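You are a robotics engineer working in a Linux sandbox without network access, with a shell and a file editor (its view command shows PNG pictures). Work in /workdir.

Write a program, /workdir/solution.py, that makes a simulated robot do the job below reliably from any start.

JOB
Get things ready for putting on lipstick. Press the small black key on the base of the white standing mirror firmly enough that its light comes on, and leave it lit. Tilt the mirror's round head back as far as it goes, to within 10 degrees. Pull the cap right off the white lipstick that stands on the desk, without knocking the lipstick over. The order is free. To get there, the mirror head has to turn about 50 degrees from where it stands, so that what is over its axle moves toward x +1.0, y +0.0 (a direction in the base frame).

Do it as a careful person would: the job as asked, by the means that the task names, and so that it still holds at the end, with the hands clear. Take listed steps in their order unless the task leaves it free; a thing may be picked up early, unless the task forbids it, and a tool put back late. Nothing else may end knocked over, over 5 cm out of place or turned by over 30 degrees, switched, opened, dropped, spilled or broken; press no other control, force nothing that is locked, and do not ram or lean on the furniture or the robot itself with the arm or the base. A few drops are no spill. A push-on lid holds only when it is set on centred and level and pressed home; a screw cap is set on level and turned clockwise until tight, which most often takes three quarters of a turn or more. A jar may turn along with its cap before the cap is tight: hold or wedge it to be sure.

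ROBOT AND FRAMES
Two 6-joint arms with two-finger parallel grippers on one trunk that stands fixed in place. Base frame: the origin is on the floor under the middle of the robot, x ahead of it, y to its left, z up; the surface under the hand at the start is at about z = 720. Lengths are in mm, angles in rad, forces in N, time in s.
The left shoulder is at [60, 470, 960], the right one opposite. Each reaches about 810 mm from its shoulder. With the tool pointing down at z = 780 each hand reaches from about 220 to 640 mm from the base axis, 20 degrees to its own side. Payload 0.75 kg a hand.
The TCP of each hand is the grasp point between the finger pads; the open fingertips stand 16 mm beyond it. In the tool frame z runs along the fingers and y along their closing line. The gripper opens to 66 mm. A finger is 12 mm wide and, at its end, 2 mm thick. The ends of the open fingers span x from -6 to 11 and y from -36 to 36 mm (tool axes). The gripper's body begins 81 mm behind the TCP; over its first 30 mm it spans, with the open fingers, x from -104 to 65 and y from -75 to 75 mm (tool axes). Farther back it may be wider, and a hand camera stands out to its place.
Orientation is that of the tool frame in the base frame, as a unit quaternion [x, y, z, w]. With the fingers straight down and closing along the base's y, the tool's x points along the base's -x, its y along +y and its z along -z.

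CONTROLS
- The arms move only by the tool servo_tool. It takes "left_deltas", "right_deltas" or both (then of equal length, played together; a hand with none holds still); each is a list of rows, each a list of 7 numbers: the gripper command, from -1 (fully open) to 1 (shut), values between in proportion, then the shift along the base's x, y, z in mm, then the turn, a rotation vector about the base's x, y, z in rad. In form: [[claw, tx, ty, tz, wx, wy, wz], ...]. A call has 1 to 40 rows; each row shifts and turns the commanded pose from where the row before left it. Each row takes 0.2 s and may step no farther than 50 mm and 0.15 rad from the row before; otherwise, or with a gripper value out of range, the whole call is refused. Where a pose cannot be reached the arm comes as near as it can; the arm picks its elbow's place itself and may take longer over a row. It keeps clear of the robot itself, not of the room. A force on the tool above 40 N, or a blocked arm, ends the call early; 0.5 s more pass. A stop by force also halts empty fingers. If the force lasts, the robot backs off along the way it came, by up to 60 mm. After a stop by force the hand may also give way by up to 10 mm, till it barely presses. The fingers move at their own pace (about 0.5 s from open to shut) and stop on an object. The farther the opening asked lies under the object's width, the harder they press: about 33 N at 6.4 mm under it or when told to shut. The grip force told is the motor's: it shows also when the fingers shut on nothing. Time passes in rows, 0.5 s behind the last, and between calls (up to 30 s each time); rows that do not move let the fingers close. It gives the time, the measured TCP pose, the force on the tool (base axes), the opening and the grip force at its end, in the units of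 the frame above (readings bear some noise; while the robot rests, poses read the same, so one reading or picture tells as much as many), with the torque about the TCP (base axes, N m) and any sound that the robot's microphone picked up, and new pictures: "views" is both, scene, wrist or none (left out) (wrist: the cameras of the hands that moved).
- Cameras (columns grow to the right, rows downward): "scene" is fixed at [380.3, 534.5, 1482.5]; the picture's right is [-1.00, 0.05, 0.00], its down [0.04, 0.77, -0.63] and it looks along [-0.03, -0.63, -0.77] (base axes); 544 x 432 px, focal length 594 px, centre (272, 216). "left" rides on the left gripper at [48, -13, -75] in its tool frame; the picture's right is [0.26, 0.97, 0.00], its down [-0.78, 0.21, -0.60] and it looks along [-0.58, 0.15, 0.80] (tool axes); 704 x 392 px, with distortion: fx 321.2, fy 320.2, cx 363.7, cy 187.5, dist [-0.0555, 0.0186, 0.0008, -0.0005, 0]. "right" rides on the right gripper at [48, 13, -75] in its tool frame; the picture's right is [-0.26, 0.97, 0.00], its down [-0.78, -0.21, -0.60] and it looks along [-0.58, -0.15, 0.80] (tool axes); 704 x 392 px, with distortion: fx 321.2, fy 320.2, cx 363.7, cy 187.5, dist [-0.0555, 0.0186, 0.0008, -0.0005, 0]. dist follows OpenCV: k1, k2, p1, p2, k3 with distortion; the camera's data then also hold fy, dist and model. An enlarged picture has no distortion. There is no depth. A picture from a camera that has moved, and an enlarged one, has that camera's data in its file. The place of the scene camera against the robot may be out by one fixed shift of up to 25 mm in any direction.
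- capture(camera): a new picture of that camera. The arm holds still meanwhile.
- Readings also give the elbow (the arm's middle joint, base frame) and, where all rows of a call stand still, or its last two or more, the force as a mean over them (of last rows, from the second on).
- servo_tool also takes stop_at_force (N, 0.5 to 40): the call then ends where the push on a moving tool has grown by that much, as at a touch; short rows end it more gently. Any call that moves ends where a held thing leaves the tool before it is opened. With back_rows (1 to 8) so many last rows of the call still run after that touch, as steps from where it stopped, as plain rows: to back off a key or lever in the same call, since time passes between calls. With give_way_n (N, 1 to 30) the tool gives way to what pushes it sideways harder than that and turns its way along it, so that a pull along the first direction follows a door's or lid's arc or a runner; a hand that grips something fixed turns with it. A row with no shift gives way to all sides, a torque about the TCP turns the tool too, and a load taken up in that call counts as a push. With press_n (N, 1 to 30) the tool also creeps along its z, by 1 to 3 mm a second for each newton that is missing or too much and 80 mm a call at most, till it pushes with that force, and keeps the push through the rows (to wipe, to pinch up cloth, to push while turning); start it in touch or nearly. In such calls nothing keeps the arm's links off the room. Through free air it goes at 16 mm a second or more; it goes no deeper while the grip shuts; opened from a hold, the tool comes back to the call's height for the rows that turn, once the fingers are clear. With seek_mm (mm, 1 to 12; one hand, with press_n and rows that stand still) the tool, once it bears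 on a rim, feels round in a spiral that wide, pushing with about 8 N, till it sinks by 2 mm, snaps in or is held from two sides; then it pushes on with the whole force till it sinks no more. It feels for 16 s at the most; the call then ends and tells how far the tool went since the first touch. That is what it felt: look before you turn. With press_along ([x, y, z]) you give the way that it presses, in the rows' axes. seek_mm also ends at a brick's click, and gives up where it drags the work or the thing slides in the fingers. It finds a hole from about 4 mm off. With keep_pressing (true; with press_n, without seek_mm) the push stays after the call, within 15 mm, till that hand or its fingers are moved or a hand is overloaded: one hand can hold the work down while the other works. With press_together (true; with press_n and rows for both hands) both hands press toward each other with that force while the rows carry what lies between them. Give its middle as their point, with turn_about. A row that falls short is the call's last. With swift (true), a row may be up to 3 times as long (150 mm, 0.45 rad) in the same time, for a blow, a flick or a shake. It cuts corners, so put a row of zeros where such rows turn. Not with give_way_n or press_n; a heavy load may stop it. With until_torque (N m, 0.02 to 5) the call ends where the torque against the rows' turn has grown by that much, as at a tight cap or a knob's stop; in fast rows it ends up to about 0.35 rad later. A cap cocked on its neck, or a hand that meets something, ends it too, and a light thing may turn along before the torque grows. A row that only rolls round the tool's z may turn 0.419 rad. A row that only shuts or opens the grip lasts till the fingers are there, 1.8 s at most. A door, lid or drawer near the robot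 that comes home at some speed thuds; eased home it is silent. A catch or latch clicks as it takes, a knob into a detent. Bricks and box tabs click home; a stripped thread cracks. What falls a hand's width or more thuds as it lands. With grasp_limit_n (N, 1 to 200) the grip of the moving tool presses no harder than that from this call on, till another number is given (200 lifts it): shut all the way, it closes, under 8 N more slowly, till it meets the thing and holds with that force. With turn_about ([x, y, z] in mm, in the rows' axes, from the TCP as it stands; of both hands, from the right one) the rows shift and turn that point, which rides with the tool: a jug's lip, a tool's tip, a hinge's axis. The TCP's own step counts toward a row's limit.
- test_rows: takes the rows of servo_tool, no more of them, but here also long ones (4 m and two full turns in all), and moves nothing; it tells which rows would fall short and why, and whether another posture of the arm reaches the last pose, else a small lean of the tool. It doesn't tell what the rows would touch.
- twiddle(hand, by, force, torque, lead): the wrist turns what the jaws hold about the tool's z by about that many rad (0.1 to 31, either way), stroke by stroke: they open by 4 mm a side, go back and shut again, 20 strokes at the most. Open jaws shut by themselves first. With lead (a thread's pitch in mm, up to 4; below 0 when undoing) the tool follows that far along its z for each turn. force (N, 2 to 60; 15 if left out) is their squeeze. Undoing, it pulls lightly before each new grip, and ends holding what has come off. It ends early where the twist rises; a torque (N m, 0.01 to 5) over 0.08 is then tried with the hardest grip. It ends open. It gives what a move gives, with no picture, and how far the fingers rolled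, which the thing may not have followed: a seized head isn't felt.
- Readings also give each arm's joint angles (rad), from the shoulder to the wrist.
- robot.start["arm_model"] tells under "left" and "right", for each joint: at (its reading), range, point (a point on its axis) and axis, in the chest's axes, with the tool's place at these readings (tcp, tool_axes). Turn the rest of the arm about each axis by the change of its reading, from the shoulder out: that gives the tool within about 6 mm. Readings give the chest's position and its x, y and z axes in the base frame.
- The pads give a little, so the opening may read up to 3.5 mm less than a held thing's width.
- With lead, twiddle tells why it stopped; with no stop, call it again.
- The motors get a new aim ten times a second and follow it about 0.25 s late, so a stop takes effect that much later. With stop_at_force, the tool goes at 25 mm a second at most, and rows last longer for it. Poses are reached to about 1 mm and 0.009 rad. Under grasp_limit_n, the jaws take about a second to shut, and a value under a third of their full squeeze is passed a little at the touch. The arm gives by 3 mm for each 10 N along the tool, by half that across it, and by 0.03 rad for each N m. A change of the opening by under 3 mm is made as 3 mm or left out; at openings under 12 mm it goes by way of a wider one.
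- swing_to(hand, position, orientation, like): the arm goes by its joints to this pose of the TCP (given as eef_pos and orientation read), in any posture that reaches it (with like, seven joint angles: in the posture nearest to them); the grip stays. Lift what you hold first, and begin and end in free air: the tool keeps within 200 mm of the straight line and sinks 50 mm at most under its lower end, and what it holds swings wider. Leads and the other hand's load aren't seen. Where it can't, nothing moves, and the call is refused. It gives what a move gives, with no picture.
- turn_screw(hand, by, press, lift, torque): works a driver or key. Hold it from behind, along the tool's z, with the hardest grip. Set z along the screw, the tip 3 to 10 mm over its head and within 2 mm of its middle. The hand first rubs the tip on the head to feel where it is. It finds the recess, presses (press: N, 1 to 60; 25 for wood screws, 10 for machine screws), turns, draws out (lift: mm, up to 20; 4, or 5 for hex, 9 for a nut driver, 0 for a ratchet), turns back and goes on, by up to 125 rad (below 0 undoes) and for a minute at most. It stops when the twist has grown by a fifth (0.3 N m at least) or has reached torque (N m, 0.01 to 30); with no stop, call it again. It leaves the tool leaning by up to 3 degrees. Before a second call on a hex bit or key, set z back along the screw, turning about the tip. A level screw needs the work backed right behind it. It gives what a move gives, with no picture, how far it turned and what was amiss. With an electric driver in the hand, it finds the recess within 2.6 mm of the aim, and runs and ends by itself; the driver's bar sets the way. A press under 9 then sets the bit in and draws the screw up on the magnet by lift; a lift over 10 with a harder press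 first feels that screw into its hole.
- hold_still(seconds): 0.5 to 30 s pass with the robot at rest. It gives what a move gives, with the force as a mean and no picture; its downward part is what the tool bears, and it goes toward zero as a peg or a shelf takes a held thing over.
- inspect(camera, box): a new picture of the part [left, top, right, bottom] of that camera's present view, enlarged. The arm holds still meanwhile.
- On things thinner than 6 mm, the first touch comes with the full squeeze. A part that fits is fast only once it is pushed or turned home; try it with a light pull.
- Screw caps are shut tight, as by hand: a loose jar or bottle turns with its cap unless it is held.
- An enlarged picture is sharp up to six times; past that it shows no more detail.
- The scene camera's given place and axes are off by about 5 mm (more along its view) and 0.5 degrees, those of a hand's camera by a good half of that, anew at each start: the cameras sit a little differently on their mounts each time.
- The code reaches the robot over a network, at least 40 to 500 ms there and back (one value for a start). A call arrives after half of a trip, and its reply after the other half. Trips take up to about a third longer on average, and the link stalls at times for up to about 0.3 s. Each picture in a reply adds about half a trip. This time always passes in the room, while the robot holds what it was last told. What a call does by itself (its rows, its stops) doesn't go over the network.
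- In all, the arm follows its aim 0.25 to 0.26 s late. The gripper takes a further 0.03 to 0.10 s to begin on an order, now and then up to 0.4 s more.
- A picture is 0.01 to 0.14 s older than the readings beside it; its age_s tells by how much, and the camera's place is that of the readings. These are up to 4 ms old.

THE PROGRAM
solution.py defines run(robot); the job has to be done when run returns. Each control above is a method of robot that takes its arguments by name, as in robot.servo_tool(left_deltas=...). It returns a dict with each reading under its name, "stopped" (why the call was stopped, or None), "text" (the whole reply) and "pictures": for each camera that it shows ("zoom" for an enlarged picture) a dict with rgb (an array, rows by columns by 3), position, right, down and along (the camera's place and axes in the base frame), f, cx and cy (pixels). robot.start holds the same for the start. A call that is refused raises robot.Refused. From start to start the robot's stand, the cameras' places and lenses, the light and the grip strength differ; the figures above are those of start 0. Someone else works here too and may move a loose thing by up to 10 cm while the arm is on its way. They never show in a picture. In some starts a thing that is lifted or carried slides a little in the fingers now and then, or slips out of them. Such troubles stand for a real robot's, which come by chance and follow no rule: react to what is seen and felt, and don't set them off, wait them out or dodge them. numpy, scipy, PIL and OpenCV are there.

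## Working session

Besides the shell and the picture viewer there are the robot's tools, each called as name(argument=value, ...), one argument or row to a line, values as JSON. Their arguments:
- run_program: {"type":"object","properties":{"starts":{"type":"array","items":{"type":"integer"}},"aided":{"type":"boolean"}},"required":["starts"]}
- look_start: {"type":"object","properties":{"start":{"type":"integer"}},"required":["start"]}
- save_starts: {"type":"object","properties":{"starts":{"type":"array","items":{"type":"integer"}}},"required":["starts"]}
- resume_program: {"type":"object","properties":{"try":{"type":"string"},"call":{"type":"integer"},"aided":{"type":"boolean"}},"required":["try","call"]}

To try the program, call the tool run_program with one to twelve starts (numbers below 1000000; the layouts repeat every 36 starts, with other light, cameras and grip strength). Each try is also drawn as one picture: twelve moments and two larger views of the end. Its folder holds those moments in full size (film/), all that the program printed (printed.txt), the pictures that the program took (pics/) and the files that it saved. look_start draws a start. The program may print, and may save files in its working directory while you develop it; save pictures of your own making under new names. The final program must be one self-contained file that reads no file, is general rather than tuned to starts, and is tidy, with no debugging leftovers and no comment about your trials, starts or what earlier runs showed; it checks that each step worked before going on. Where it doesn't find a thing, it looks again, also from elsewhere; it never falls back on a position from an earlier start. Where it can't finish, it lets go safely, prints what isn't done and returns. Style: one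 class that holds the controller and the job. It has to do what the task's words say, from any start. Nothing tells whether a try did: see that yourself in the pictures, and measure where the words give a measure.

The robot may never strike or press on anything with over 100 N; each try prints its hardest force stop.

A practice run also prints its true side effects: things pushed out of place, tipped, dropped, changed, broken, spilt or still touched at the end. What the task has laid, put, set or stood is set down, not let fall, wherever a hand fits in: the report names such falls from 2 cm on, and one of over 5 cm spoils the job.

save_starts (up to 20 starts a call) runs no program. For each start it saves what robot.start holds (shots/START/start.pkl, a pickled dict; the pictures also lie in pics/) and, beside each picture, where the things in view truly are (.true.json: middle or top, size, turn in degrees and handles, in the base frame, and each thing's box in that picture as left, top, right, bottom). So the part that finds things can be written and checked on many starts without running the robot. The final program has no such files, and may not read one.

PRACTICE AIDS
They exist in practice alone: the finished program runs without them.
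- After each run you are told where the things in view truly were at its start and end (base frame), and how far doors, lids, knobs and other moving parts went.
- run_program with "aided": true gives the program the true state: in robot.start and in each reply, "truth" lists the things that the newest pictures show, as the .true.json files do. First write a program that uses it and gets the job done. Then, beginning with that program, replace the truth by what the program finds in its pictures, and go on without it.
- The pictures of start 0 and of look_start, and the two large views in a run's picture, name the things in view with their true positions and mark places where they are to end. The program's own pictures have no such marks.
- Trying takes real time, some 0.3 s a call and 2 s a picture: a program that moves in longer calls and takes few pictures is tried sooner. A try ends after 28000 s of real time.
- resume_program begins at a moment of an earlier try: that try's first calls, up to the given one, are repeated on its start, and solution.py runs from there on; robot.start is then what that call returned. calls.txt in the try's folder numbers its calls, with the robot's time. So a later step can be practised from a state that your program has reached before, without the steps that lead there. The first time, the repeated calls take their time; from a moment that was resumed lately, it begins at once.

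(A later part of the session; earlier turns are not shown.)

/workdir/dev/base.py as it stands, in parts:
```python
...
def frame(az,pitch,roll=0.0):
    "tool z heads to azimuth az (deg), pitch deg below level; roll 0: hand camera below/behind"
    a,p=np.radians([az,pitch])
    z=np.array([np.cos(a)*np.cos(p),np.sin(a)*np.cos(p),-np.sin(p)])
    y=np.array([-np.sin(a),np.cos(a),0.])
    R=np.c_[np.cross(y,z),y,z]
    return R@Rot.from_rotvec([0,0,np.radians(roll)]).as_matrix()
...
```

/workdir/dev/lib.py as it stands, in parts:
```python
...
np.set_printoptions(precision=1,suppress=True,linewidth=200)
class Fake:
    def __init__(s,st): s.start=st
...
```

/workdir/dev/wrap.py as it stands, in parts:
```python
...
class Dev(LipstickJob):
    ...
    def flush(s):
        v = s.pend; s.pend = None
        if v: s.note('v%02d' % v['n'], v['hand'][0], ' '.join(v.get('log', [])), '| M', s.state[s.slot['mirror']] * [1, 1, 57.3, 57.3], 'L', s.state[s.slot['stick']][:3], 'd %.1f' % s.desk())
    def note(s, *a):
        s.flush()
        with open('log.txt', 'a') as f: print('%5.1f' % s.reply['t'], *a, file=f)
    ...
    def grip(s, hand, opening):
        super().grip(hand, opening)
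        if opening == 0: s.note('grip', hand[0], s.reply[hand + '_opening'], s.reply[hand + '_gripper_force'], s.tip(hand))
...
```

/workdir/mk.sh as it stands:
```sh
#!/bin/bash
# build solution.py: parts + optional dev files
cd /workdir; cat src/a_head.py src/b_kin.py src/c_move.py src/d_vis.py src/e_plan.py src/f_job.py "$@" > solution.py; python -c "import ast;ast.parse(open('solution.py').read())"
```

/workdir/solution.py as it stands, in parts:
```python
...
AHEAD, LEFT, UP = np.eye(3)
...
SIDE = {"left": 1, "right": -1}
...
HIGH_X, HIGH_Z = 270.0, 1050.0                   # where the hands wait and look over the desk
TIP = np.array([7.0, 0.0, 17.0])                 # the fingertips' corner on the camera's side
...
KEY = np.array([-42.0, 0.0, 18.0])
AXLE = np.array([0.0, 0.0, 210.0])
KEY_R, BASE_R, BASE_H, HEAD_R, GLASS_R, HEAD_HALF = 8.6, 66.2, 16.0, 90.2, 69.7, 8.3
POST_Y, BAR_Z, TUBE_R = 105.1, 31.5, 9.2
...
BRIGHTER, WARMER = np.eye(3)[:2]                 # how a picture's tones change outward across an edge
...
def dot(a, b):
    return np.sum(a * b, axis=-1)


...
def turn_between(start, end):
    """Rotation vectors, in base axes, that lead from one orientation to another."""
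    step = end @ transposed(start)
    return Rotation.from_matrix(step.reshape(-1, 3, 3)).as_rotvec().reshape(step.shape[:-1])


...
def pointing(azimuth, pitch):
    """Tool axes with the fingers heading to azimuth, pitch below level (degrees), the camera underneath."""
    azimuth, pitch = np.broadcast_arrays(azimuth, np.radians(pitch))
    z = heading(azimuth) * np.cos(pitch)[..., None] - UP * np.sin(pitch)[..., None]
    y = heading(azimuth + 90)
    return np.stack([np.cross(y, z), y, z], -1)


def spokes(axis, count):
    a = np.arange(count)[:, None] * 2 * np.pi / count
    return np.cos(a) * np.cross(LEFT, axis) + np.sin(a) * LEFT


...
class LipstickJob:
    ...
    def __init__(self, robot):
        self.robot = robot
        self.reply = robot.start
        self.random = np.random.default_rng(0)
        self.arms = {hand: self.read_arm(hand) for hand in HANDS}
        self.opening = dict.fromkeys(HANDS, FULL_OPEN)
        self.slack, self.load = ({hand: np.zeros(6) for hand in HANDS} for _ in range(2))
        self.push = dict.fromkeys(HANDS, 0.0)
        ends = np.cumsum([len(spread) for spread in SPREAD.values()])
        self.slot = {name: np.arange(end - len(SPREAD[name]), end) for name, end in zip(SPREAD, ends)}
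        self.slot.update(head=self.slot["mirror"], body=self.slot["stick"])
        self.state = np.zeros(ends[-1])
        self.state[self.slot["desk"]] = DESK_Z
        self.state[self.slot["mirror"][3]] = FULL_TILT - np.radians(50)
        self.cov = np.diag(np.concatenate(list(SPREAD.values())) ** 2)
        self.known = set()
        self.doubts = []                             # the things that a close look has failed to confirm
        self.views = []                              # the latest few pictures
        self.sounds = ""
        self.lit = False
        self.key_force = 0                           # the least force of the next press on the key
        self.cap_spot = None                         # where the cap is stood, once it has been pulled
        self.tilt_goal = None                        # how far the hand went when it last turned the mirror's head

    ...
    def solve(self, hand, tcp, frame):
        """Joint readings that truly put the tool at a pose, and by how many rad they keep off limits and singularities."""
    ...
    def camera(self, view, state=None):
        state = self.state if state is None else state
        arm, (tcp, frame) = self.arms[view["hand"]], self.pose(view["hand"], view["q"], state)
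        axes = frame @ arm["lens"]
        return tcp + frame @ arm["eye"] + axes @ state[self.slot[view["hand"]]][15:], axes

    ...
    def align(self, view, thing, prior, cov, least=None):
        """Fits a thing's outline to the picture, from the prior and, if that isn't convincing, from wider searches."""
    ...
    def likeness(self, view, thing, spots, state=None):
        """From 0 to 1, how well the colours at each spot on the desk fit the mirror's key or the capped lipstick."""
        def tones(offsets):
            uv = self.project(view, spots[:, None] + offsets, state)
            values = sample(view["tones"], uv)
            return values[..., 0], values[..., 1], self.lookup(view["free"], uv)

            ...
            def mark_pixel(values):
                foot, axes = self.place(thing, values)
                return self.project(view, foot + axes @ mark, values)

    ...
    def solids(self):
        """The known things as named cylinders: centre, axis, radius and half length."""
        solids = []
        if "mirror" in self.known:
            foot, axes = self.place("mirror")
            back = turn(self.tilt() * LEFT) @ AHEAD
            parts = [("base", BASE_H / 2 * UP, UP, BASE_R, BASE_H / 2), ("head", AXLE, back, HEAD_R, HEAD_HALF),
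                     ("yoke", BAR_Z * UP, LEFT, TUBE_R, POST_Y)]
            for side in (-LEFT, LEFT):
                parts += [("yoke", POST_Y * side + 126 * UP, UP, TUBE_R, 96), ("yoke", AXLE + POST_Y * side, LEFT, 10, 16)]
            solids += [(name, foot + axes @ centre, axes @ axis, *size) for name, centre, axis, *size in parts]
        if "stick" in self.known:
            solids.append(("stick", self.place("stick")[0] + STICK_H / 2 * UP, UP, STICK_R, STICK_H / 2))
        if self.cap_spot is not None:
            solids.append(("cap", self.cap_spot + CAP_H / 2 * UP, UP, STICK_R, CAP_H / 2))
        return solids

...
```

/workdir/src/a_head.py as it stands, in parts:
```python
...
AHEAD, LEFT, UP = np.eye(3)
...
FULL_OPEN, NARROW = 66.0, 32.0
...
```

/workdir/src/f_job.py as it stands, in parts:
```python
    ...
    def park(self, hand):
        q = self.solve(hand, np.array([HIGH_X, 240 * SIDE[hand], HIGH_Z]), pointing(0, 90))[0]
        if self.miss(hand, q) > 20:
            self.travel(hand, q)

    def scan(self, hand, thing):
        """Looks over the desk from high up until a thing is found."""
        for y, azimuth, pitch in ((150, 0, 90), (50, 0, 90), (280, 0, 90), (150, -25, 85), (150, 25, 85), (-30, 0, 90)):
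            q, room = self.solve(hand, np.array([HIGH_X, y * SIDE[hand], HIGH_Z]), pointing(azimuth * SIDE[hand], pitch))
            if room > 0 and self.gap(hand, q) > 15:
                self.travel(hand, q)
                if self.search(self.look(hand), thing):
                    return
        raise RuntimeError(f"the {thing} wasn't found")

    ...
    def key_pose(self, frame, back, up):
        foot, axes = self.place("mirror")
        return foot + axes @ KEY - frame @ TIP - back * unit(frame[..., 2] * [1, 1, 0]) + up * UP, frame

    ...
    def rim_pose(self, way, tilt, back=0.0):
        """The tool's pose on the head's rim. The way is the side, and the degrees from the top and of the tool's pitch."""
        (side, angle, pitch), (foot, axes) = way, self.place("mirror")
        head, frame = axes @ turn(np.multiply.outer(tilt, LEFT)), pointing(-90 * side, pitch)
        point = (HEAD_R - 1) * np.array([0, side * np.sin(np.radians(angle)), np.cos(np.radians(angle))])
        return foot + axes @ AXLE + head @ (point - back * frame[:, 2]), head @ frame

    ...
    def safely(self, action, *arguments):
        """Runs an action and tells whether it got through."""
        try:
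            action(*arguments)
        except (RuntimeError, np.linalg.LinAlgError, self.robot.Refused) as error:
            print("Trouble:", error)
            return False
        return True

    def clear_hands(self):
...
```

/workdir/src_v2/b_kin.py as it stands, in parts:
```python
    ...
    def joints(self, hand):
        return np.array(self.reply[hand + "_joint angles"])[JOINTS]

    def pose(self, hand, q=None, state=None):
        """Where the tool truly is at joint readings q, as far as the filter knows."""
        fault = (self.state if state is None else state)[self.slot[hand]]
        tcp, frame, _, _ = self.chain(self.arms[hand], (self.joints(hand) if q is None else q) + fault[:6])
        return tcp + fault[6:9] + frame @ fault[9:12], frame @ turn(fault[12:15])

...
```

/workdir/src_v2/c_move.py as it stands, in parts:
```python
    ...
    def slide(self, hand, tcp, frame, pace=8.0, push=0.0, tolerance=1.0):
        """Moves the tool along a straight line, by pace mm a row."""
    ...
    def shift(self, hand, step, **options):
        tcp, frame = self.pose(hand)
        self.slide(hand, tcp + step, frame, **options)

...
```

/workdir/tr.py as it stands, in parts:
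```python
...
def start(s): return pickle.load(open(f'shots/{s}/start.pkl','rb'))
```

```bash
cd /workdir && cat > dev/x7.py <<'EOF'
MOVES = [(-60, 0), (0, -70), (0, 80), (45, -20), (-50, 60), (-50, -60), (30, 35), (30, -60)]
def INDEX(robot):
    return int(abs(robot.start['right_eef_pos'][0] * 10 + robot.start['left_eef_pos'][1] * 10)) % len(MOVES)
class Moved(Dev):
    done = False
    def confirm(s, hand, thing):
        if not s.done:
            s.done = True
            super().confirm(hand, thing)
            move = np.r_[MOVES[INDEX(s.robot)], 0.]
            q0 = s.joints('left'); frame = s.pose('left')[1]; old = s.state[s.slot['mirror']].copy()
            side = 1 if move[1] > 0 else -1
            off = np.array([-2., 22 * side, 0])
            s.grip('left', 0)
            s.slide('left', s.key_pose(frame, 0, 12)[0] + off, frame, tolerance=2)
            s.slide('left', s.key_pose(frame, 0, -3)[0] + off, frame, pace=3, push=-14, tolerance=4)
            s.shift('left', move, pace=4, push=-14, tolerance=9)
            s.shift('left', 8 * UP, pace=3, tolerance=9)
            s.shift('left', -45 * frame[:, 2], tolerance=9)
            s.state[s.slot['mirror'][:2]] += move[:2]
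            s.grip('left', FULL_OPEN); s.park('left')
            s.state[s.slot['mirror']] = old
            s.note('STAGED'); print('staged', move)
            raise RuntimeError('staged')
        return super().confirm(hand, thing)
def run(robot):
    j = Moved(robot)
    try:
        j.run()
    finally:
        j.flush()
EOF
./mk.sh dev/wrap.py dev/x7.py
```

```text
(no output)
```

run_program(
  starts=[10,12,8,5,3,1],
  aided=true,
)

```text
start 10: the program ran to its end; ended at 266 s after 161 calls; force stops 1, the hardest at 40 N; side effects: none; picture: runs/028_start10/film.png
truly, at the start (base frame, mm): mirror light key middle [388.0, 80.0, 738.0], slid to -0.0 (shut 0.0, open 2.0); mirror head middle [431.0, 80.0, 930.0], turned to 10.0 degrees (shut -10.0, open 60.0); white-cased pink lipstick middle [420.0, -160.0, 735.0], turned 0.0 degrees; lid middle [500.0, 330.0, 847.0], turned 80.0 degrees; lighted mirror middle [430.0, 80.0, 831.0], turned -90.0 degrees; micellar water bottle middle [500.0, 330.0, 786.0], turned 80.0 degrees; white-cased pink lipstick cap middle [420.0, -160.0, 771.0], turned 0.0 degrees; foundation brush middle [600.0, 311.0, 804.0], turned -9.0 degrees; blending brush middle [582.0, 359.0, 804.0], turned -130.0 degrees; powder brush middle [560.0, 220.0, 736.0], turned 4.0 degrees; eyeshadow brush middle [633.0, 350.0, 804.0], turned 110.0 degrees; tumbler middle [605.0, 340.0, 766.0], turned 0.0 degrees; dip dish middle [510.0, 440.0, 735.0], turned 0.0 degrees; lipstick stand middle [525.0, -80.0, 739.0], turned 0.0 degrees; foundation pump middle [625.0, -72.0, 826.0], slid to -0.0 (shut 0.0, open 5.0); blush compact lid middle [775.0, 180.0, 930.0], turned to -0.0 degrees (shut 0.0, open 125.0)
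truly, at the end (base frame, mm): mirror light key middle [391.0, 86.0, 738.0], slid to -0.0 (shut 0.0, open 2.0); mirror head middle [433.0, 83.0, 929.0], turned to 60.0 degrees (shut -10.0, open 60.0); white-cased pink lipstick middle [420.0, -158.0, 735.0], turned 1.0 degrees; lid middle [500.0, 330.0, 847.0], turned 80.0 degrees; white-cased pink lipstick sleeve middle [420.0, -158.0, 767.0], turned to -0.0 degrees (shut 0.0, open 540.0); white-cased pink lipstick bullet middle [420.0, -158.0, 764.0], slid to -0.0 (shut -1.0, open 23.0); white-cased pink lipstick cap middle [372.0, -117.0, 742.0], turned 1.0 degrees; micellar water bottle middle [500.0, 330.0, 786.0], turned 80.0 degrees; lighted mirror middle [432.0, 83.0, 831.0], turned -94.0 degrees; foundation brush middle [600.0, 311.0, 804.0], turned -9.0 degrees; blending brush middle [582.0, 359.0, 804.0], turned -130.0 degrees; white basket middle [550.0, -260.0, 748.0], turned 3.0 degrees; lipstick stand middle [525.0, -80.0, 739.0], turned 0.0 degrees; foundation pump middle [625.0, -72.0, 826.0], slid to -0.0 (shut 0.0, open 5.0); dip dish middle [510.0, 440.0, 735.0], turned 0.0 degrees; eyeshadow brush middle [633.0, 350.0, 804.0], turned 110.0 degrees
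truly, parts that move: mirror light key slides from 0 (shut) to 2 (open) mm: -0 at the start, -0 to 1 on the way, -0 at the end; mirror head turns from -10 (shut) to 60 (open) degrees: 10 at the start, 10 to 60 on the way, 60 at the end; foundation pump slides from 0 (shut) to 5 (open) mm: -0 at the start, -0 to -0 on the way, -0 at the end; blush compact lid turns from 0 (shut) to 125 (open) degrees: -0 at the start, -0 to -0 on the way, -0 at the end; white-cased pink lipstick sleeve turns from 0 (shut) to 540 (open) degrees: -0 at the start, -0 to -0 on the way, -0 at the end; white-cased pink lipstick bullet slides from -1 (shut) to 23 (open) mm: -0 at the start, -0 to -0 on the way, -0 at the end; green eyeshadow palette lid turns from 0 (shut) to 125 (open) degrees: -0 at the start, -0 to -0 on the way, -0 at the end; bronzer compact lid turns from 0 (shut) to 125 (open) degrees: -0 at the start, -0 to -0 on the way, -0 at the end
Trouble: the left hand stopped in row 1 (left hand): the force on the tool passed its limit at 40 N (the readings are from after the stop); the commanded pose is now the measured one

start 12: the program ran to its end; ended at 210 s after 136 calls; force stops 1, the hardest at 40 N; side effects: none; picture: runs/028_start12/film.png
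truly, at the start (base frame, mm): mirror light key middle [438.0, 180.0, 738.0], slid to -0.0 (shut 0.0, open 2.0); mirror head middle [481.0, 180.0, 930.0], turned to 10.0 degrees (shut -10.0, open 60.0); white-cased pink lipstick middle [470.0, -60.0, 735.0], turned 0.0 degrees; white-cased pink lipstick cap middle [470.0, -60.0, 771.0], turned 0.0 degrees; lid middle [550.0, 430.0, 847.0], turned 80.0 degrees; lighted mirror middle [480.0, 180.0, 831.0], turned -90.0 degrees; micellar water bottle middle [550.0, 430.0, 786.0], turned 80.0 degrees
truly, at the end (base frame, mm): mirror light key middle [442.0, 174.0, 738.0], slid to -0.0 (shut 0.0, open 2.0); mirror head middle [485.0, 175.0, 929.0], turned to 60.0 degrees (shut -10.0, open 60.0); white-cased pink lipstick middle [472.0, -60.0, 735.0], turned 1.0 degrees; lighted mirror middle [484.0, 175.0, 831.0], turned -89.0 degrees; lid middle [550.0, 430.0, 847.0], turned 80.0 degrees; white-cased pink lipstick sleeve middle [472.0, -60.0, 767.0], turned to -0.0 degrees (shut 0.0, open 540.0); white-cased pink lipstick bullet middle [472.0, -60.0, 764.0], slid to -0.0 (shut -1.0, open 23.0); white-cased pink lipstick cap middle [417.0, -24.0, 742.0], turned 2.0 degrees; micellar water bottle middle [550.0, 430.0, 786.0], turned 80.0 degrees
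truly, parts that move: mirror light key slides from 0 (shut) to 2 (open) mm: -0 at the start, -0 to 0.7 on the way, -0 at the end; mirror head turns from -10 (shut) to 60 (open) degrees: 10 at the start, 10 to 60 on the way, 60 at the end; foundation pump slides from 0 (shut) to 5 (open) mm: -0 at the start, -0 to -0 on the way, -0 at the end; white-cased pink lipstick sleeve turns from 0 (shut) to 540 (open) degrees: -0 at the start, -0 to -0 on the way, -0 at the end; white-cased pink lipstick bullet slides from -1 (shut) to 23 (open) mm: -0 at the start, -0 to -0 on the way, -0 at the end; face drawer slides from 0 (shut) to 320 (open) mm: 0 at the start, 0 to 0 on the way, 0 at the end; eye drawer slides from 0 (shut) to 320 (open) mm: 0 at the start, 0 to 0 on the way, 0 at the end
Trouble: the left hand stopped in row 3 (left hand): the force on the tool passed its limit at 40 N (the readings are from after the stop); the commanded pose is now the measured one

start 8: the program ran to its end; ended at 246 s after 168 calls; force stops 0; side effects: none; picture: runs/028_start8/film.png
truly, at the start (base frame, mm): mirror light key middle [438.0, 180.0, 738.0], slid to -0.0 (shut 0.0, open 2.0); mirror head middle [481.0, 180.0, 930.0], turned to 10.0 degrees (shut -10.0, open 60.0); white-cased pink lipstick middle [470.0, -60.0, 735.0], turned 0.0 degrees; white-cased pink lipstick cap middle [470.0, -60.0, 771.0], turned 0.0 degrees; lipstick stand middle [575.0, 20.0, 739.0], turned 0.0 degrees; white basket middle [600.0, -160.0, 748.0], turned 3.0 degrees; lighted mirror middle [480.0, 180.0, 831.0], turned -90.0 degrees; foundation pump middle [675.0, 28.0, 826.0], slid to -0.0 (shut 0.0, open 5.0); lid middle [550.0, 430.0, 847.0], turned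 80.0 degrees; foundation bottle middle [675.0, 30.0, 767.0], turned 0.0 degrees
truly, at the end (base frame, mm): mirror light key middle [443.0, 172.0, 738.0], slid to -0.0 (shut 0.0, open 2.0); mirror head middle [486.0, 172.0, 929.0], turned to 59.8 degrees (shut -10.0, open 60.0); white-cased pink lipstick middle [471.0, -59.0, 735.0], turned 2.0 degrees; lighted mirror middle [485.0, 172.0, 831.0], turned -90.0 degrees; lid middle [550.0, 430.0, 847.0], turned 80.0 degrees; white-cased pink lipstick sleeve middle [471.0, -59.0, 767.0], turned to 0.0 degrees (shut 0.0, open 540.0); white-cased pink lipstick bullet middle [471.0, -59.0, 764.0], slid to 0.0 (shut -1.0, open 23.0); white-cased pink lipstick cap middle [417.0, -25.0, 742.0], turned 3.0 degrees; micellar water bottle middle [550.0, 430.0, 786.0], turned 80.0 degrees
truly, parts that move: mirror light key slides from 0 (shut) to 2 (open) mm: -0 at the start, -0 to 1 on the way, -0 at the end; mirror head turns from -10 (shut) to 60 (open) degrees: 10 at the start, 10 to 59.8 on the way, 59.8 at the end; foundation pump slides from 0 (shut) to 5 (open) mm: -0 at the start, -0 to -0 on the way, -0 at the end; white-cased pink lipstick sleeve turns from 0 (shut) to 540 (open) degrees: 0 at the start, 0 to 0 on the way, 0 at the end; white-cased pink lipstick bullet slides from -1 (shut) to 23 (open) mm: 0 at the start, 0 to 0 on the way, 0 at the end; face drawer slides from 0 (shut) to 320 (open) mm: 0 at the start, 0 to 0 on the way, 0 at the end; eye drawer slides from 0 (shut) to 320 (open) mm: 0 at the start, 0 to 0 on the way, 0 at the end
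staged [ 0. 80.  0.]
Trouble: staged

start 5: the program ran to its end; ended at 271 s after 160 calls; force stops 1, the hardest at 40 N; side effects: none; picture: runs/028_start5/film.png
truly, at the start (base frame, mm): mirror light key middle [388.0, 180.0, 738.0], slid to -0.0 (shut 0.0, open 2.0); mirror head middle [431.0, 180.0, 930.0], turned to 10.0 degrees (shut -10.0, open 60.0); white-cased pink lipstick middle [420.0, -60.0, 735.0], turned 0.0 degrees; white-cased pink lipstick cap middle [420.0, -60.0, 771.0], turned 0.0 degrees; foundation pump middle [625.0, 28.0, 826.0], slid to -0.0 (shut 0.0, open 5.0); lipstick stand middle [525.0, 20.0, 739.0], turned 0.0 degrees; lighted mirror middle [430.0, 180.0, 831.0], turned -90.0 degrees; white basket middle [550.0, -160.0, 748.0], turned 3.0 degrees; foundation bottle middle [625.0, 30.0, 767.0], turned 0.0 degrees
truly, at the end (base frame, mm): mirror light key middle [388.0, 192.0, 738.0], slid to -0.0 (shut 0.0, open 2.0); mirror head middle [431.0, 188.0, 929.0], turned to 60.0 degrees (shut -10.0, open 60.0); white-cased pink lipstick middle [421.0, -59.0, 735.0], turned -1.0 degrees; lighted mirror middle [430.0, 188.0, 831.0], turned -96.0 degrees; lid middle [500.0, 430.0, 847.0], turned 80.0 degrees; white-cased pink lipstick sleeve middle [421.0, -59.0, 767.0], turned to 0.0 degrees (shut 0.0, open 540.0); white-cased pink lipstick bullet middle [421.0, -59.0, 764.0], slid to 0.0 (shut -1.0, open 23.0); white-cased pink lipstick cap middle [372.0, -16.0, 742.0], turned 5.0 degrees; micellar water bottle middle [500.0, 430.0, 786.0], turned 80.0 degrees
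truly, parts that move: mirror light key slides from 0 (shut) to 2 (open) mm: -0 at the start, -0 to 1.1 on the way, -0 at the end; mirror head turns from -10 (shut) to 60 (open) degrees: 10 at the start, 10 to 60 on the way, 60 at the end; foundation pump slides from 0 (shut) to 5 (open) mm: -0 at the start, -0 to -0 on the way, -0 at the end; white-cased pink lipstick sleeve turns from 0 (shut) to 540 (open) degrees: 0 at the start, 0 to 0 on the way, 0 at the end; white-cased pink lipstick bullet slides from -1 (shut) to 23 (open) mm: 0 at the start, 0 to 0 on the way, 0 at the end; face drawer slides from 0 (shut) to 320 (open) mm: 0 at the start, 0 to 0 on the way, 0 at the end; eye drawer slides from 0 (shut) to 320 (open) mm: 0 at the start, 0 to 0 on the way, 0 at the end; desk fan vanes turns from 0 (shut) to 180 (open) degrees: 0 at the start, 0 to 0 on the way, 0 at the end
Trouble: the left hand stopped in row 1 (left hand): the force on the tool passed its limit at 40 N (the readings are from after the stop); the commanded pose is now the measured one

start 3: the program ran to its end; ended at 260 s after 157 calls; force stops 1, the hardest at 42 N; side effects: none; picture: runs/028_start3/film.png
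truly, at the start (base frame, mm): mirror light key middle [388.0, 130.0, 738.0], slid to -0.0 (shut 0.0, open 2.0); mirror head middle [431.0, 130.0, 930.0], turned to 10.0 degrees (shut -10.0, open 60.0); white-cased pink lipstick middle [420.0, -110.0, 735.0], turned 0.0 degrees; white-cased pink lipstick cap middle [420.0, -110.0, 771.0], turned 0.0 degrees; lipstick stand middle [525.0, -30.0, 739.0], turned 0.0 degrees; foundation pump middle [625.0, -22.0, 826.0], slid to -0.0 (shut 0.0, open 5.0); lighted mirror middle [430.0, 130.0, 831.0], turned -90.0 degrees; white basket middle [550.0, -210.0, 748.0], turned 3.0 degrees; foundation bottle middle [625.0, -20.0, 767.0], turned 0.0 degrees; lid middle [500.0, 380.0, 847.0], turned 80.0 degrees
truly, at the end (base frame, mm): mirror light key middle [388.0, 130.0, 738.0], slid to -0.0 (shut 0.0, open 2.0); mirror head middle [431.0, 130.0, 929.0], turned to 60.0 degrees (shut -10.0, open 60.0); white-cased pink lipstick middle [421.0, -109.0, 735.0], turned 2.0 degrees; lid middle [500.0, 380.0, 847.0], turned 80.0 degrees; lighted mirror middle [430.0, 130.0, 831.0], turned -90.0 degrees; white-cased pink lipstick sleeve middle [421.0, -109.0, 767.0], turned to 0.0 degrees (shut 0.0, open 540.0); white-cased pink lipstick bullet middle [421.0, -110.0, 764.0], slid to 0.0 (shut -1.0, open 23.0); white-cased pink lipstick cap middle [372.0, -69.0, 742.0], turned 5.0 degrees; micellar water bottle middle [500.0, 380.0, 786.0], turned 80.0 degrees; foundation brush middle [600.0, 361.0, 804.0], turned -9.0 degrees; white basket middle [550.0, -210.0, 748.0], turned 3.0 degrees
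truly, parts that move: mirror light key slides from 0 (shut) to 2 (open) mm: -0 at the start, -0 to 1 on the way, -0 at the end; mirror head turns from -10 (shut) to 60 (open) degrees: 10 at the start, 10 to 60 on the way, 60 at the end; foundation pump slides from 0 (shut) to 5 (open) mm: -0 at the start, -0 to -0 on the way, -0 at the end; white-cased pink lipstick sleeve turns from 0 (shut) to 540 (open) degrees: 0 at the start, 0 to 0 on the way, 0 at the end; white-cased pink lipstick bullet slides from -1 (shut) to 23 (open) mm: 0 at the start, 0 to 0 on the way, 0 at the end; eye drawer slides from 0 (shut) to 320 (open) mm: 0 at the start, 0 to 0 on the way, 0 at the end
Trouble: the left hand stopped in row 8 (left hand): the force on the tool passed its limit at 42 N (the readings are from after the stop); the commanded pose is now the measured one

start 1: the program ran to its end; ended at 344 s after 200 calls; force stops 0; side effects: mirror stand was pushed out of place; picture: runs/028_start1/film.png
truly, at the start (base frame, mm): mirror light key middle [388.0, 180.0, 738.0], slid to -0.0 (shut 0.0, open 2.0); mirror head middle [431.0, 180.0, 930.0], turned to 10.0 degrees (shut -10.0, open 60.0); white-cased pink lipstick middle [420.0, -60.0, 735.0], turned 0.0 degrees; white-cased pink lipstick cap middle [420.0, -60.0, 771.0], turned 0.0 degrees; lid middle [500.0, 430.0, 847.0], turned 80.0 degrees; micellar water bottle middle [500.0, 430.0, 786.0], turned 80.0 degrees; lipstick stand middle [525.0, 20.0, 739.0], turned 0.0 degrees; foundation pump middle [625.0, 28.0, 826.0], slid to -0.0 (shut 0.0, open 5.0); lighted mirror middle [430.0, 180.0, 831.0], turned -90.0 degrees; foundation brush middle [600.0, 411.0, 804.0], turned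 -9.0 degrees; white basket middle [550.0, -160.0, 748.0], turned 3.0 degrees; blending brush middle [582.0, 459.0, 804.0], turned -130.0 degrees; foundation bottle middle [625.0, 30.0, 767.0], turned 0.0 degrees; eyeshadow brush middle [633.0, 450.0, 804.0], turned 110.0 degrees; powder brush middle [560.0, 320.0, 736.0], turned 4.0 degrees; tumbler middle [605.0, 440.0, 766.0], turned 0.0 degrees
truly, at the end (base frame, mm): mirror light key middle [337.0, 120.0, 738.0], slid to -0.0 (shut 0.0, open 2.0); mirror head middle [380.0, 120.0, 929.0], turned to 60.0 degrees (shut -10.0, open 60.0); white-cased pink lipstick middle [390.0, -144.0, 735.0], turned 2.0 degrees; lighted mirror middle [379.0, 120.0, 831.0], turned -90.0 degrees; white-cased pink lipstick sleeve middle [390.0, -144.0, 767.0], turned to -0.0 degrees (shut 0.0, open 540.0); white-cased pink lipstick bullet middle [390.0, -144.0, 764.0], slid to -0.0 (shut -1.0, open 23.0); white-cased pink lipstick cap middle [340.0, -104.0, 742.0], turned 3.0 degrees; lid middle [500.0, 430.0, 847.0], turned 80.0 degrees; micellar water bottle middle [500.0, 430.0, 786.0], turned 80.0 degrees; white basket middle [550.0, -160.0, 748.0], turned 3.0 degrees; foundation brush middle [600.0, 411.0, 804.0], turned -9.0 degrees
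truly, parts that move: mirror light key slides from 0 (shut) to 2 (open) mm: -0 at the start, -0 to 1 on the way, -0 at the end; mirror head turns from -10 (shut) to 60 (open) degrees: 10 at the start, 10 to 60 on the way, 60 at the end; foundation pump slides from 0 (shut) to 5 (open) mm: -0 at the start, -0 to -0 on the way, -0 at the end; setting powder compact lid turns from 0 (shut) to 125 (open) degrees: -0 at the start, -0 to -0 on the way, -0 at the end; white-cased pink lipstick sleeve turns from 0 (shut) to 540 (open) degrees: -0 at the start, -0 to -0 on the way, -0 at the end; white-cased pink lipstick bullet slides from -1 (shut) to 23 (open) mm: -0 at the start, -0 to -0 on the way, -0 at the end
staged [-50. -60.   0.]
Trouble: staged
```

```bash
cd /workdir && printf '\n\ndef run(robot):\n    LipstickJob(robot).run()\n' > src/z_run.py && ./mk.sh src/z_run.py && awk 'length>120 {print FILENAME":"FNR": "length": "$0}' src/[a-f]*.py; python -m pyflakes solution.py 2>&1 | head; python - <<'EOF'
import re,ast
s=open('/workdir/solution.py').read(); t=ast.parse(s)
names=[n.name for n in ast.walk(t) if isinstance(n,ast.FunctionDef)]+[x.id for n in t.body if isinstance(n,ast.Assign) for x in ast.walk(n.targets[0]) if isinstance(x,ast.Name)]
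print('used once only:',[n for n in names if len(re.findall(r'\b'+n+r'\b',s))<2])
from scipy.spatial import KDTree; import numpy as np
print(KDTree(np.zeros((0,2))).query(np.zeros((2,3,2)),distance_upper_bound=80)[0])
EOF
tail -12 solution.py
```

```text
src/b_kin.py:41: 123:         """Joint readings that truly put the tool at a pose, and by how many rad they keep off limits and singularities."""
src/c_move.py:10: 122:         parts = np.ceil(np.maximum(np.linalg.norm(steps[:, :3], axis=1) / 45, np.linalg.norm(steps[:, 3:], axis=1) / .14))
src/c_move.py:37: 126:         return max(np.linalg.norm(tcp - wanted + (frame - axes) @ TIP), np.degrees(np.linalg.norm(turn_between(frame, axes))))
src/c_move.py:40: 125:         """Corrects what is missing to joint readings q. The joints stick and slip, so the tolerance widens with each try."""
src/c_move.py:50: 128:         count = int(max(np.linalg.norm(tcp - start), 250 * np.linalg.norm(swing), 1.5 * abs(push - self.push[hand])) / pace) + 1
src/d_vis.py:59: 125:         """A thing's edges in the base frame: points, tangents, changes of tone (zero for any), and which face the camera."""
src/d_vis.py:66: 125:             return foot + points @ axes.T, tangents @ axes.T, np.tile(BRIGHTER, (len(points), 1)), np.ones(len(points), bool)
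src/d_vis.py:158: 123:         slope = np.maximum(dot(slope, changes[:, None]), 0) + np.linalg.norm(slope, axis=2) * (.35 if changes.any() else 1)
src/d_vis.py:166: 130:         """The seen outline's pixels, normals, changes of tone and expected errors, and how it moves with entries of the state."""
src/d_vis.py:175: 125:         blur = np.clip(170 / np.linalg.norm(points - self.camera(view, state)[0], axis=1), 1, 1 if thing == "fingers" else 2)
src/d_vis.py:193: 129:         """Iterated Kalman update from state. Gives the share of the outline that lies on edges, the state and its covariance."""
src/d_vis.py:232: 121:             fit = max(fit, self.align(view, thing, self.state, cov), key=lambda result: result[0] + .1 * (result is fit))
src/d_vis.py:251: 132:             (key, _, seen), (base, warmth, clear) = tones(KEY[2] * UP + 6 * spokes(UP, 8)), tones(BASE_H * UP + 15 * spokes(UP, 12))
src/d_vis.py:288: 124:         scores = np.concatenate([self.likeness(view, thing, part) for part in np.array_split(spots, 4) if len(part)] + [[]])
src/d_vis.py:299: 124:             rows = np.array([mark_pixel(state + nudge) - mark_pixel(state) for nudge in 1e-5 * np.eye(len(state))]).T / 1e-5
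src/e_plan.py:30: 123:                 parts += [("yoke", POST_Y * side + 126 * UP, UP, TUBE_R, 96), ("yoke", AXLE + POST_Y * side, LEFT, 10, 16)]
src/e_plan.py:100: 122:         """Clear joint readings that show a target between the open fingertips, as nearly as possible in the way asked."""
src/f_job.py:22: 121:             q, room = self.solve(hand, np.array([HIGH_X, y * SIDE[hand], HIGH_Z]), pointing(azimuth * SIDE[hand], pitch))
src/f_job.py:275: 123:         """The tool's pose on the head's rim. The way is the side, and the degrees from the top and of the tool's pitch."""
src/f_job.py:286: 127:                 q, room = self.solve(hand, *map(np.concatenate, zip(self.rim_pose(way, tilts), self.rim_pose(way, tilts, 45))))
python3.13: No module named pyflakes
used once only: ['__init__']
[[inf inf inf]
 [inf inf inf]]
        for hand in HANDS:
            self.safely(self.draw_back, hand)
        for name, is_done, act in (("lighting the mirror", self.is_lit, self.press_key),
                                   ("pulling the lipstick's cap off", self.is_uncapped, self.uncap),
                                   ("tilting the mirror's head back", self.is_tilted, self.turn_head)):
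            if not self.achieve(is_done, act):
                print("Not done:", name)
        self.clear_hands()


def run(robot):
    LipstickJob(robot).run()
```

```bash
cd /workdir && rm -rf src_v2 && cp -r src src_v2 && python - <<'EOF'
def sub(name, pairs):
    p=f'src/{name}.py'; s=open(p).read()
    for a,b in pairs:
        assert s.count(a)==1,(name,a,s.count(a))
        s=s.replace(a,b)
    open(p,'w').write(s)
sub('a_head',[('''        self.reply = robot.start
''','''        self.reply = robot.start
        self.troubles = RuntimeError, np.linalg.LinAlgError, robot.Refused
''')])
sub('b_kin',[('"""Joint readings that truly put the tool at a pose, and by how many rad they keep off limits and singularities."""',
 '"""Joint readings that truly put the tool at a pose, and how far they keep off limits and singularities."""')])
sub('c_move',[
('''        parts = np.ceil(np.maximum(np.linalg.norm(steps[:, :3], axis=1) / 45, np.linalg.norm(steps[:, 3:], axis=1) / .14))
        parts = np.maximum(parts, 1).astype(int)
''','''        sizes = np.maximum(np.linalg.norm(steps[:, :3], axis=1) / 45, np.linalg.norm(steps[:, 3:], axis=1) / .14)
        parts = np.maximum(np.ceil(sizes), 1).astype(int)
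'''),
('''        return max(np.linalg.norm(tcp - wanted + (frame - axes) @ TIP), np.degrees(np.linalg.norm(turn_between(frame, axes))))
''','''        distance = np.linalg.norm(tcp - wanted + (frame - axes) @ TIP)
        return max(distance, np.degrees(np.linalg.norm(turn_between(frame, axes))))
'''),
('"""Corrects what is missing to joint readings q. The joints stick and slip, so the tolerance widens with each try."""',
 '"""Corrects what is missing to joint readings q. The joints stick and slip, so the tolerance widens."""'),
('''        count = int(max(np.linalg.norm(tcp - start), 250 * np.linalg.norm(swing), 1.5 * abs(push - self.push[hand])) / pace) + 1
        shares = np.linspace(0, 1, count + 1)[1:, None]
''','''        length = max(np.linalg.norm(tcp - start), 250 * np.linalg.norm(swing), 1.5 * abs(push - self.push[hand]))
        shares = np.linspace(0, 1, int(length / pace) + 2)[1:, None]
''')])
sub('d_vis',[
('''"""A thing's edges in the base frame: points, tangents, changes of tone (zero for any), and which face the camera."""''',
 '''"""A thing's edges in the base frame: points, tangents, changes of tone (zero for any), and which show."""'''),
('''            return foot + points @ axes.T, tangents @ axes.T, np.tile(BRIGHTER, (len(points), 1)), np.ones(len(points), bool)
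''','''            changes, shown = np.tile(BRIGHTER, (len(points), 1)), np.ones(len(points), bool)
            return foot + points @ axes.T, tangents @ axes.T, changes, shown
'''),
('''        slope = np.maximum(dot(slope, changes[:, None]), 0) + np.linalg.norm(slope, axis=2) * (.35 if changes.any() else 1)
''','''        expected = np.maximum(dot(slope, changes[:, None]), 0)
        slope = expected + np.linalg.norm(slope, axis=2) * (.35 if changes.any() else 1)
'''),
('''"""The seen outline's pixels, normals, changes of tone and expected errors, and how it moves with entries of the state."""''',
 '''"""The seen outline's pixels, normals, changes of tone and expected errors, and how entries move it."""'''),
('''        blur = np.clip(170 / np.linalg.norm(points - self.camera(view, state)[0], axis=1), 1, 1 if thing == "fingers" else 2)
''','''        distances = np.linalg.norm(points - self.camera(view, state)[0], axis=1)
        blur = np.clip(170 / distances, 1, 1 if thing == "fingers" else 2)
'''),
('"""Iterated Kalman update from state. Gives the share of the outline that lies on edges, the state and its covariance."""',
 '"""Iterated Kalman update. Gives the share of the outline that lies on edges, the state and its covariance."""'),
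('''            fit = max(fit, self.align(view, thing, self.state, cov), key=lambda result: result[0] + .1 * (result is fit))
''','''            nudged = self.align(view, thing, self.state, cov)
            if nudged[0] > fit[0] + .1:
                fit = nudged
'''),
('''            (key, _, seen), (base, warmth, clear) = tones(KEY[2] * UP + 6 * spokes(UP, 8)), tones(BASE_H * UP + 15 * spokes(UP, 12))
''','''            key, _, seen = tones(KEY[2] * UP + 6 * spokes(UP, 8))
            base, warmth, clear = tones(BASE_H * UP + 15 * spokes(UP, 12))
'''),
('''        scores = np.concatenate([self.likeness(view, thing, part) for part in np.array_split(spots, 4) if len(part)] + [[]])
        while len(fits) < 4 and scores.max(initial=0) > .1 and''','''        if len(spots) < 4:
            return False
        scores = np.concatenate([self.likeness(view, thing, part) for part in np.array_split(spots, 4)])
        while len(fits) < 4 and scores.max() > .1 and'''),
('''            rows = np.array([mark_pixel(state + nudge) - mark_pixel(state) for nudge in 1e-5 * np.eye(len(state))]).T / 1e-5
''','''            nudges = 1e-5 * np.eye(len(state))
            rows = np.transpose([mark_pixel(state + nudge) - mark_pixel(state) for nudge in nudges]) / 1e-5
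''')])
sub('e_plan',[
('''            for side in (-LEFT, LEFT):
                parts += [("yoke", POST_Y * side + 126 * UP, UP, TUBE_R, 96), ("yoke", AXLE + POST_Y * side, LEFT, 10, 16)]
''','''            for post in (-POST_Y * LEFT, POST_Y * LEFT):
                parts += [("yoke", post + 126 * UP, UP, TUBE_R, 96), ("yoke", post + AXLE, LEFT, 10, 16)]
'''),
('"""Clear joint readings that show a target between the open fingertips, as nearly as possible in the way asked."""',
 '"""Clear joint readings that show a target between the open fingertips, as nearly as can be as asked."""')])
sub('f_job',[
('''        for y, azimuth, pitch in ((150, 0, 90), (50, 0, 90), (280, 0, 90), (150, -25, 85), (150, 25, 85), (-30, 0, 90)):
            q, room = self.solve(hand, np.array([HIGH_X, y * SIDE[hand], HIGH_Z]), pointing(azimuth * SIDE[hand], pitch))
''','''        side = SIDE[hand]
        for y, azimuth, pitch in ((150, 0, 90), (50, 0, 90), (280, 0, 90), (150, -25, 85), (150, 25, 85), (-30, 0, 90)):
            q, room = self.solve(hand, np.array([HIGH_X, y * side, HIGH_Z]), pointing(azimuth * side, pitch))
'''),
('''"""The tool's pose on the head's rim. The way is the side, and the degrees from the top and of the tool's pitch."""''',
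 '''"""The tool's pose on the head's rim. The way is the side, the degrees from the top and the tool's pitch."""'''),
('''                q, room = self.solve(hand, *map(np.concatenate, zip(self.rim_pose(way, tilts), self.rim_pose(way, tilts, 45))))
''','''                poses = zip(self.rim_pose(way, tilts), self.rim_pose(way, tilts, 45))
                q, room = self.solve(hand, *map(np.concatenate, poses))
'''),
('''        except (RuntimeError, np.linalg.LinAlgError, self.robot.Refused) as error:
            print("Trouble:", error)
            return False
        return True
''','''        except self.troubles as error:
            print("Trouble:", error)
'''),
('"""Runs an action and tells whether it got through."""','"""Runs an action that the job can go on without."""'),
('''            except (RuntimeError, np.linalg.LinAlgError, self.robot.Refused) as error:''','''            except self.troubles as error:'''),
('tries=6','tries=5')])
EOF
sed -i 's/^class Fake:/class Fake:\n    Refused=RuntimeError/' dev/lib.py; grep -n "safely" src/f_job.py; ./mk.sh src/z_run.py; awk 'length>120 {print FNR": "length}' solution.py; grep -nE "open\(|pickle|truth|time\.|imwrite|#.*(start [0-9]|trial|run )" solution.py; grep -n "print" solution.py; wc solution.py; cp solution.py dev/final_a.py
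```

```text
337:    def safely(self, action, *arguments):
347:                self.safely(action, hand)
364:            self.safely(self.draw_back, hand)
1083:            print("Trouble:", error)
1099:                print("Trouble:", error)
1110:                print("Not done:", name)
 1115  7561 62104 solution.py
```

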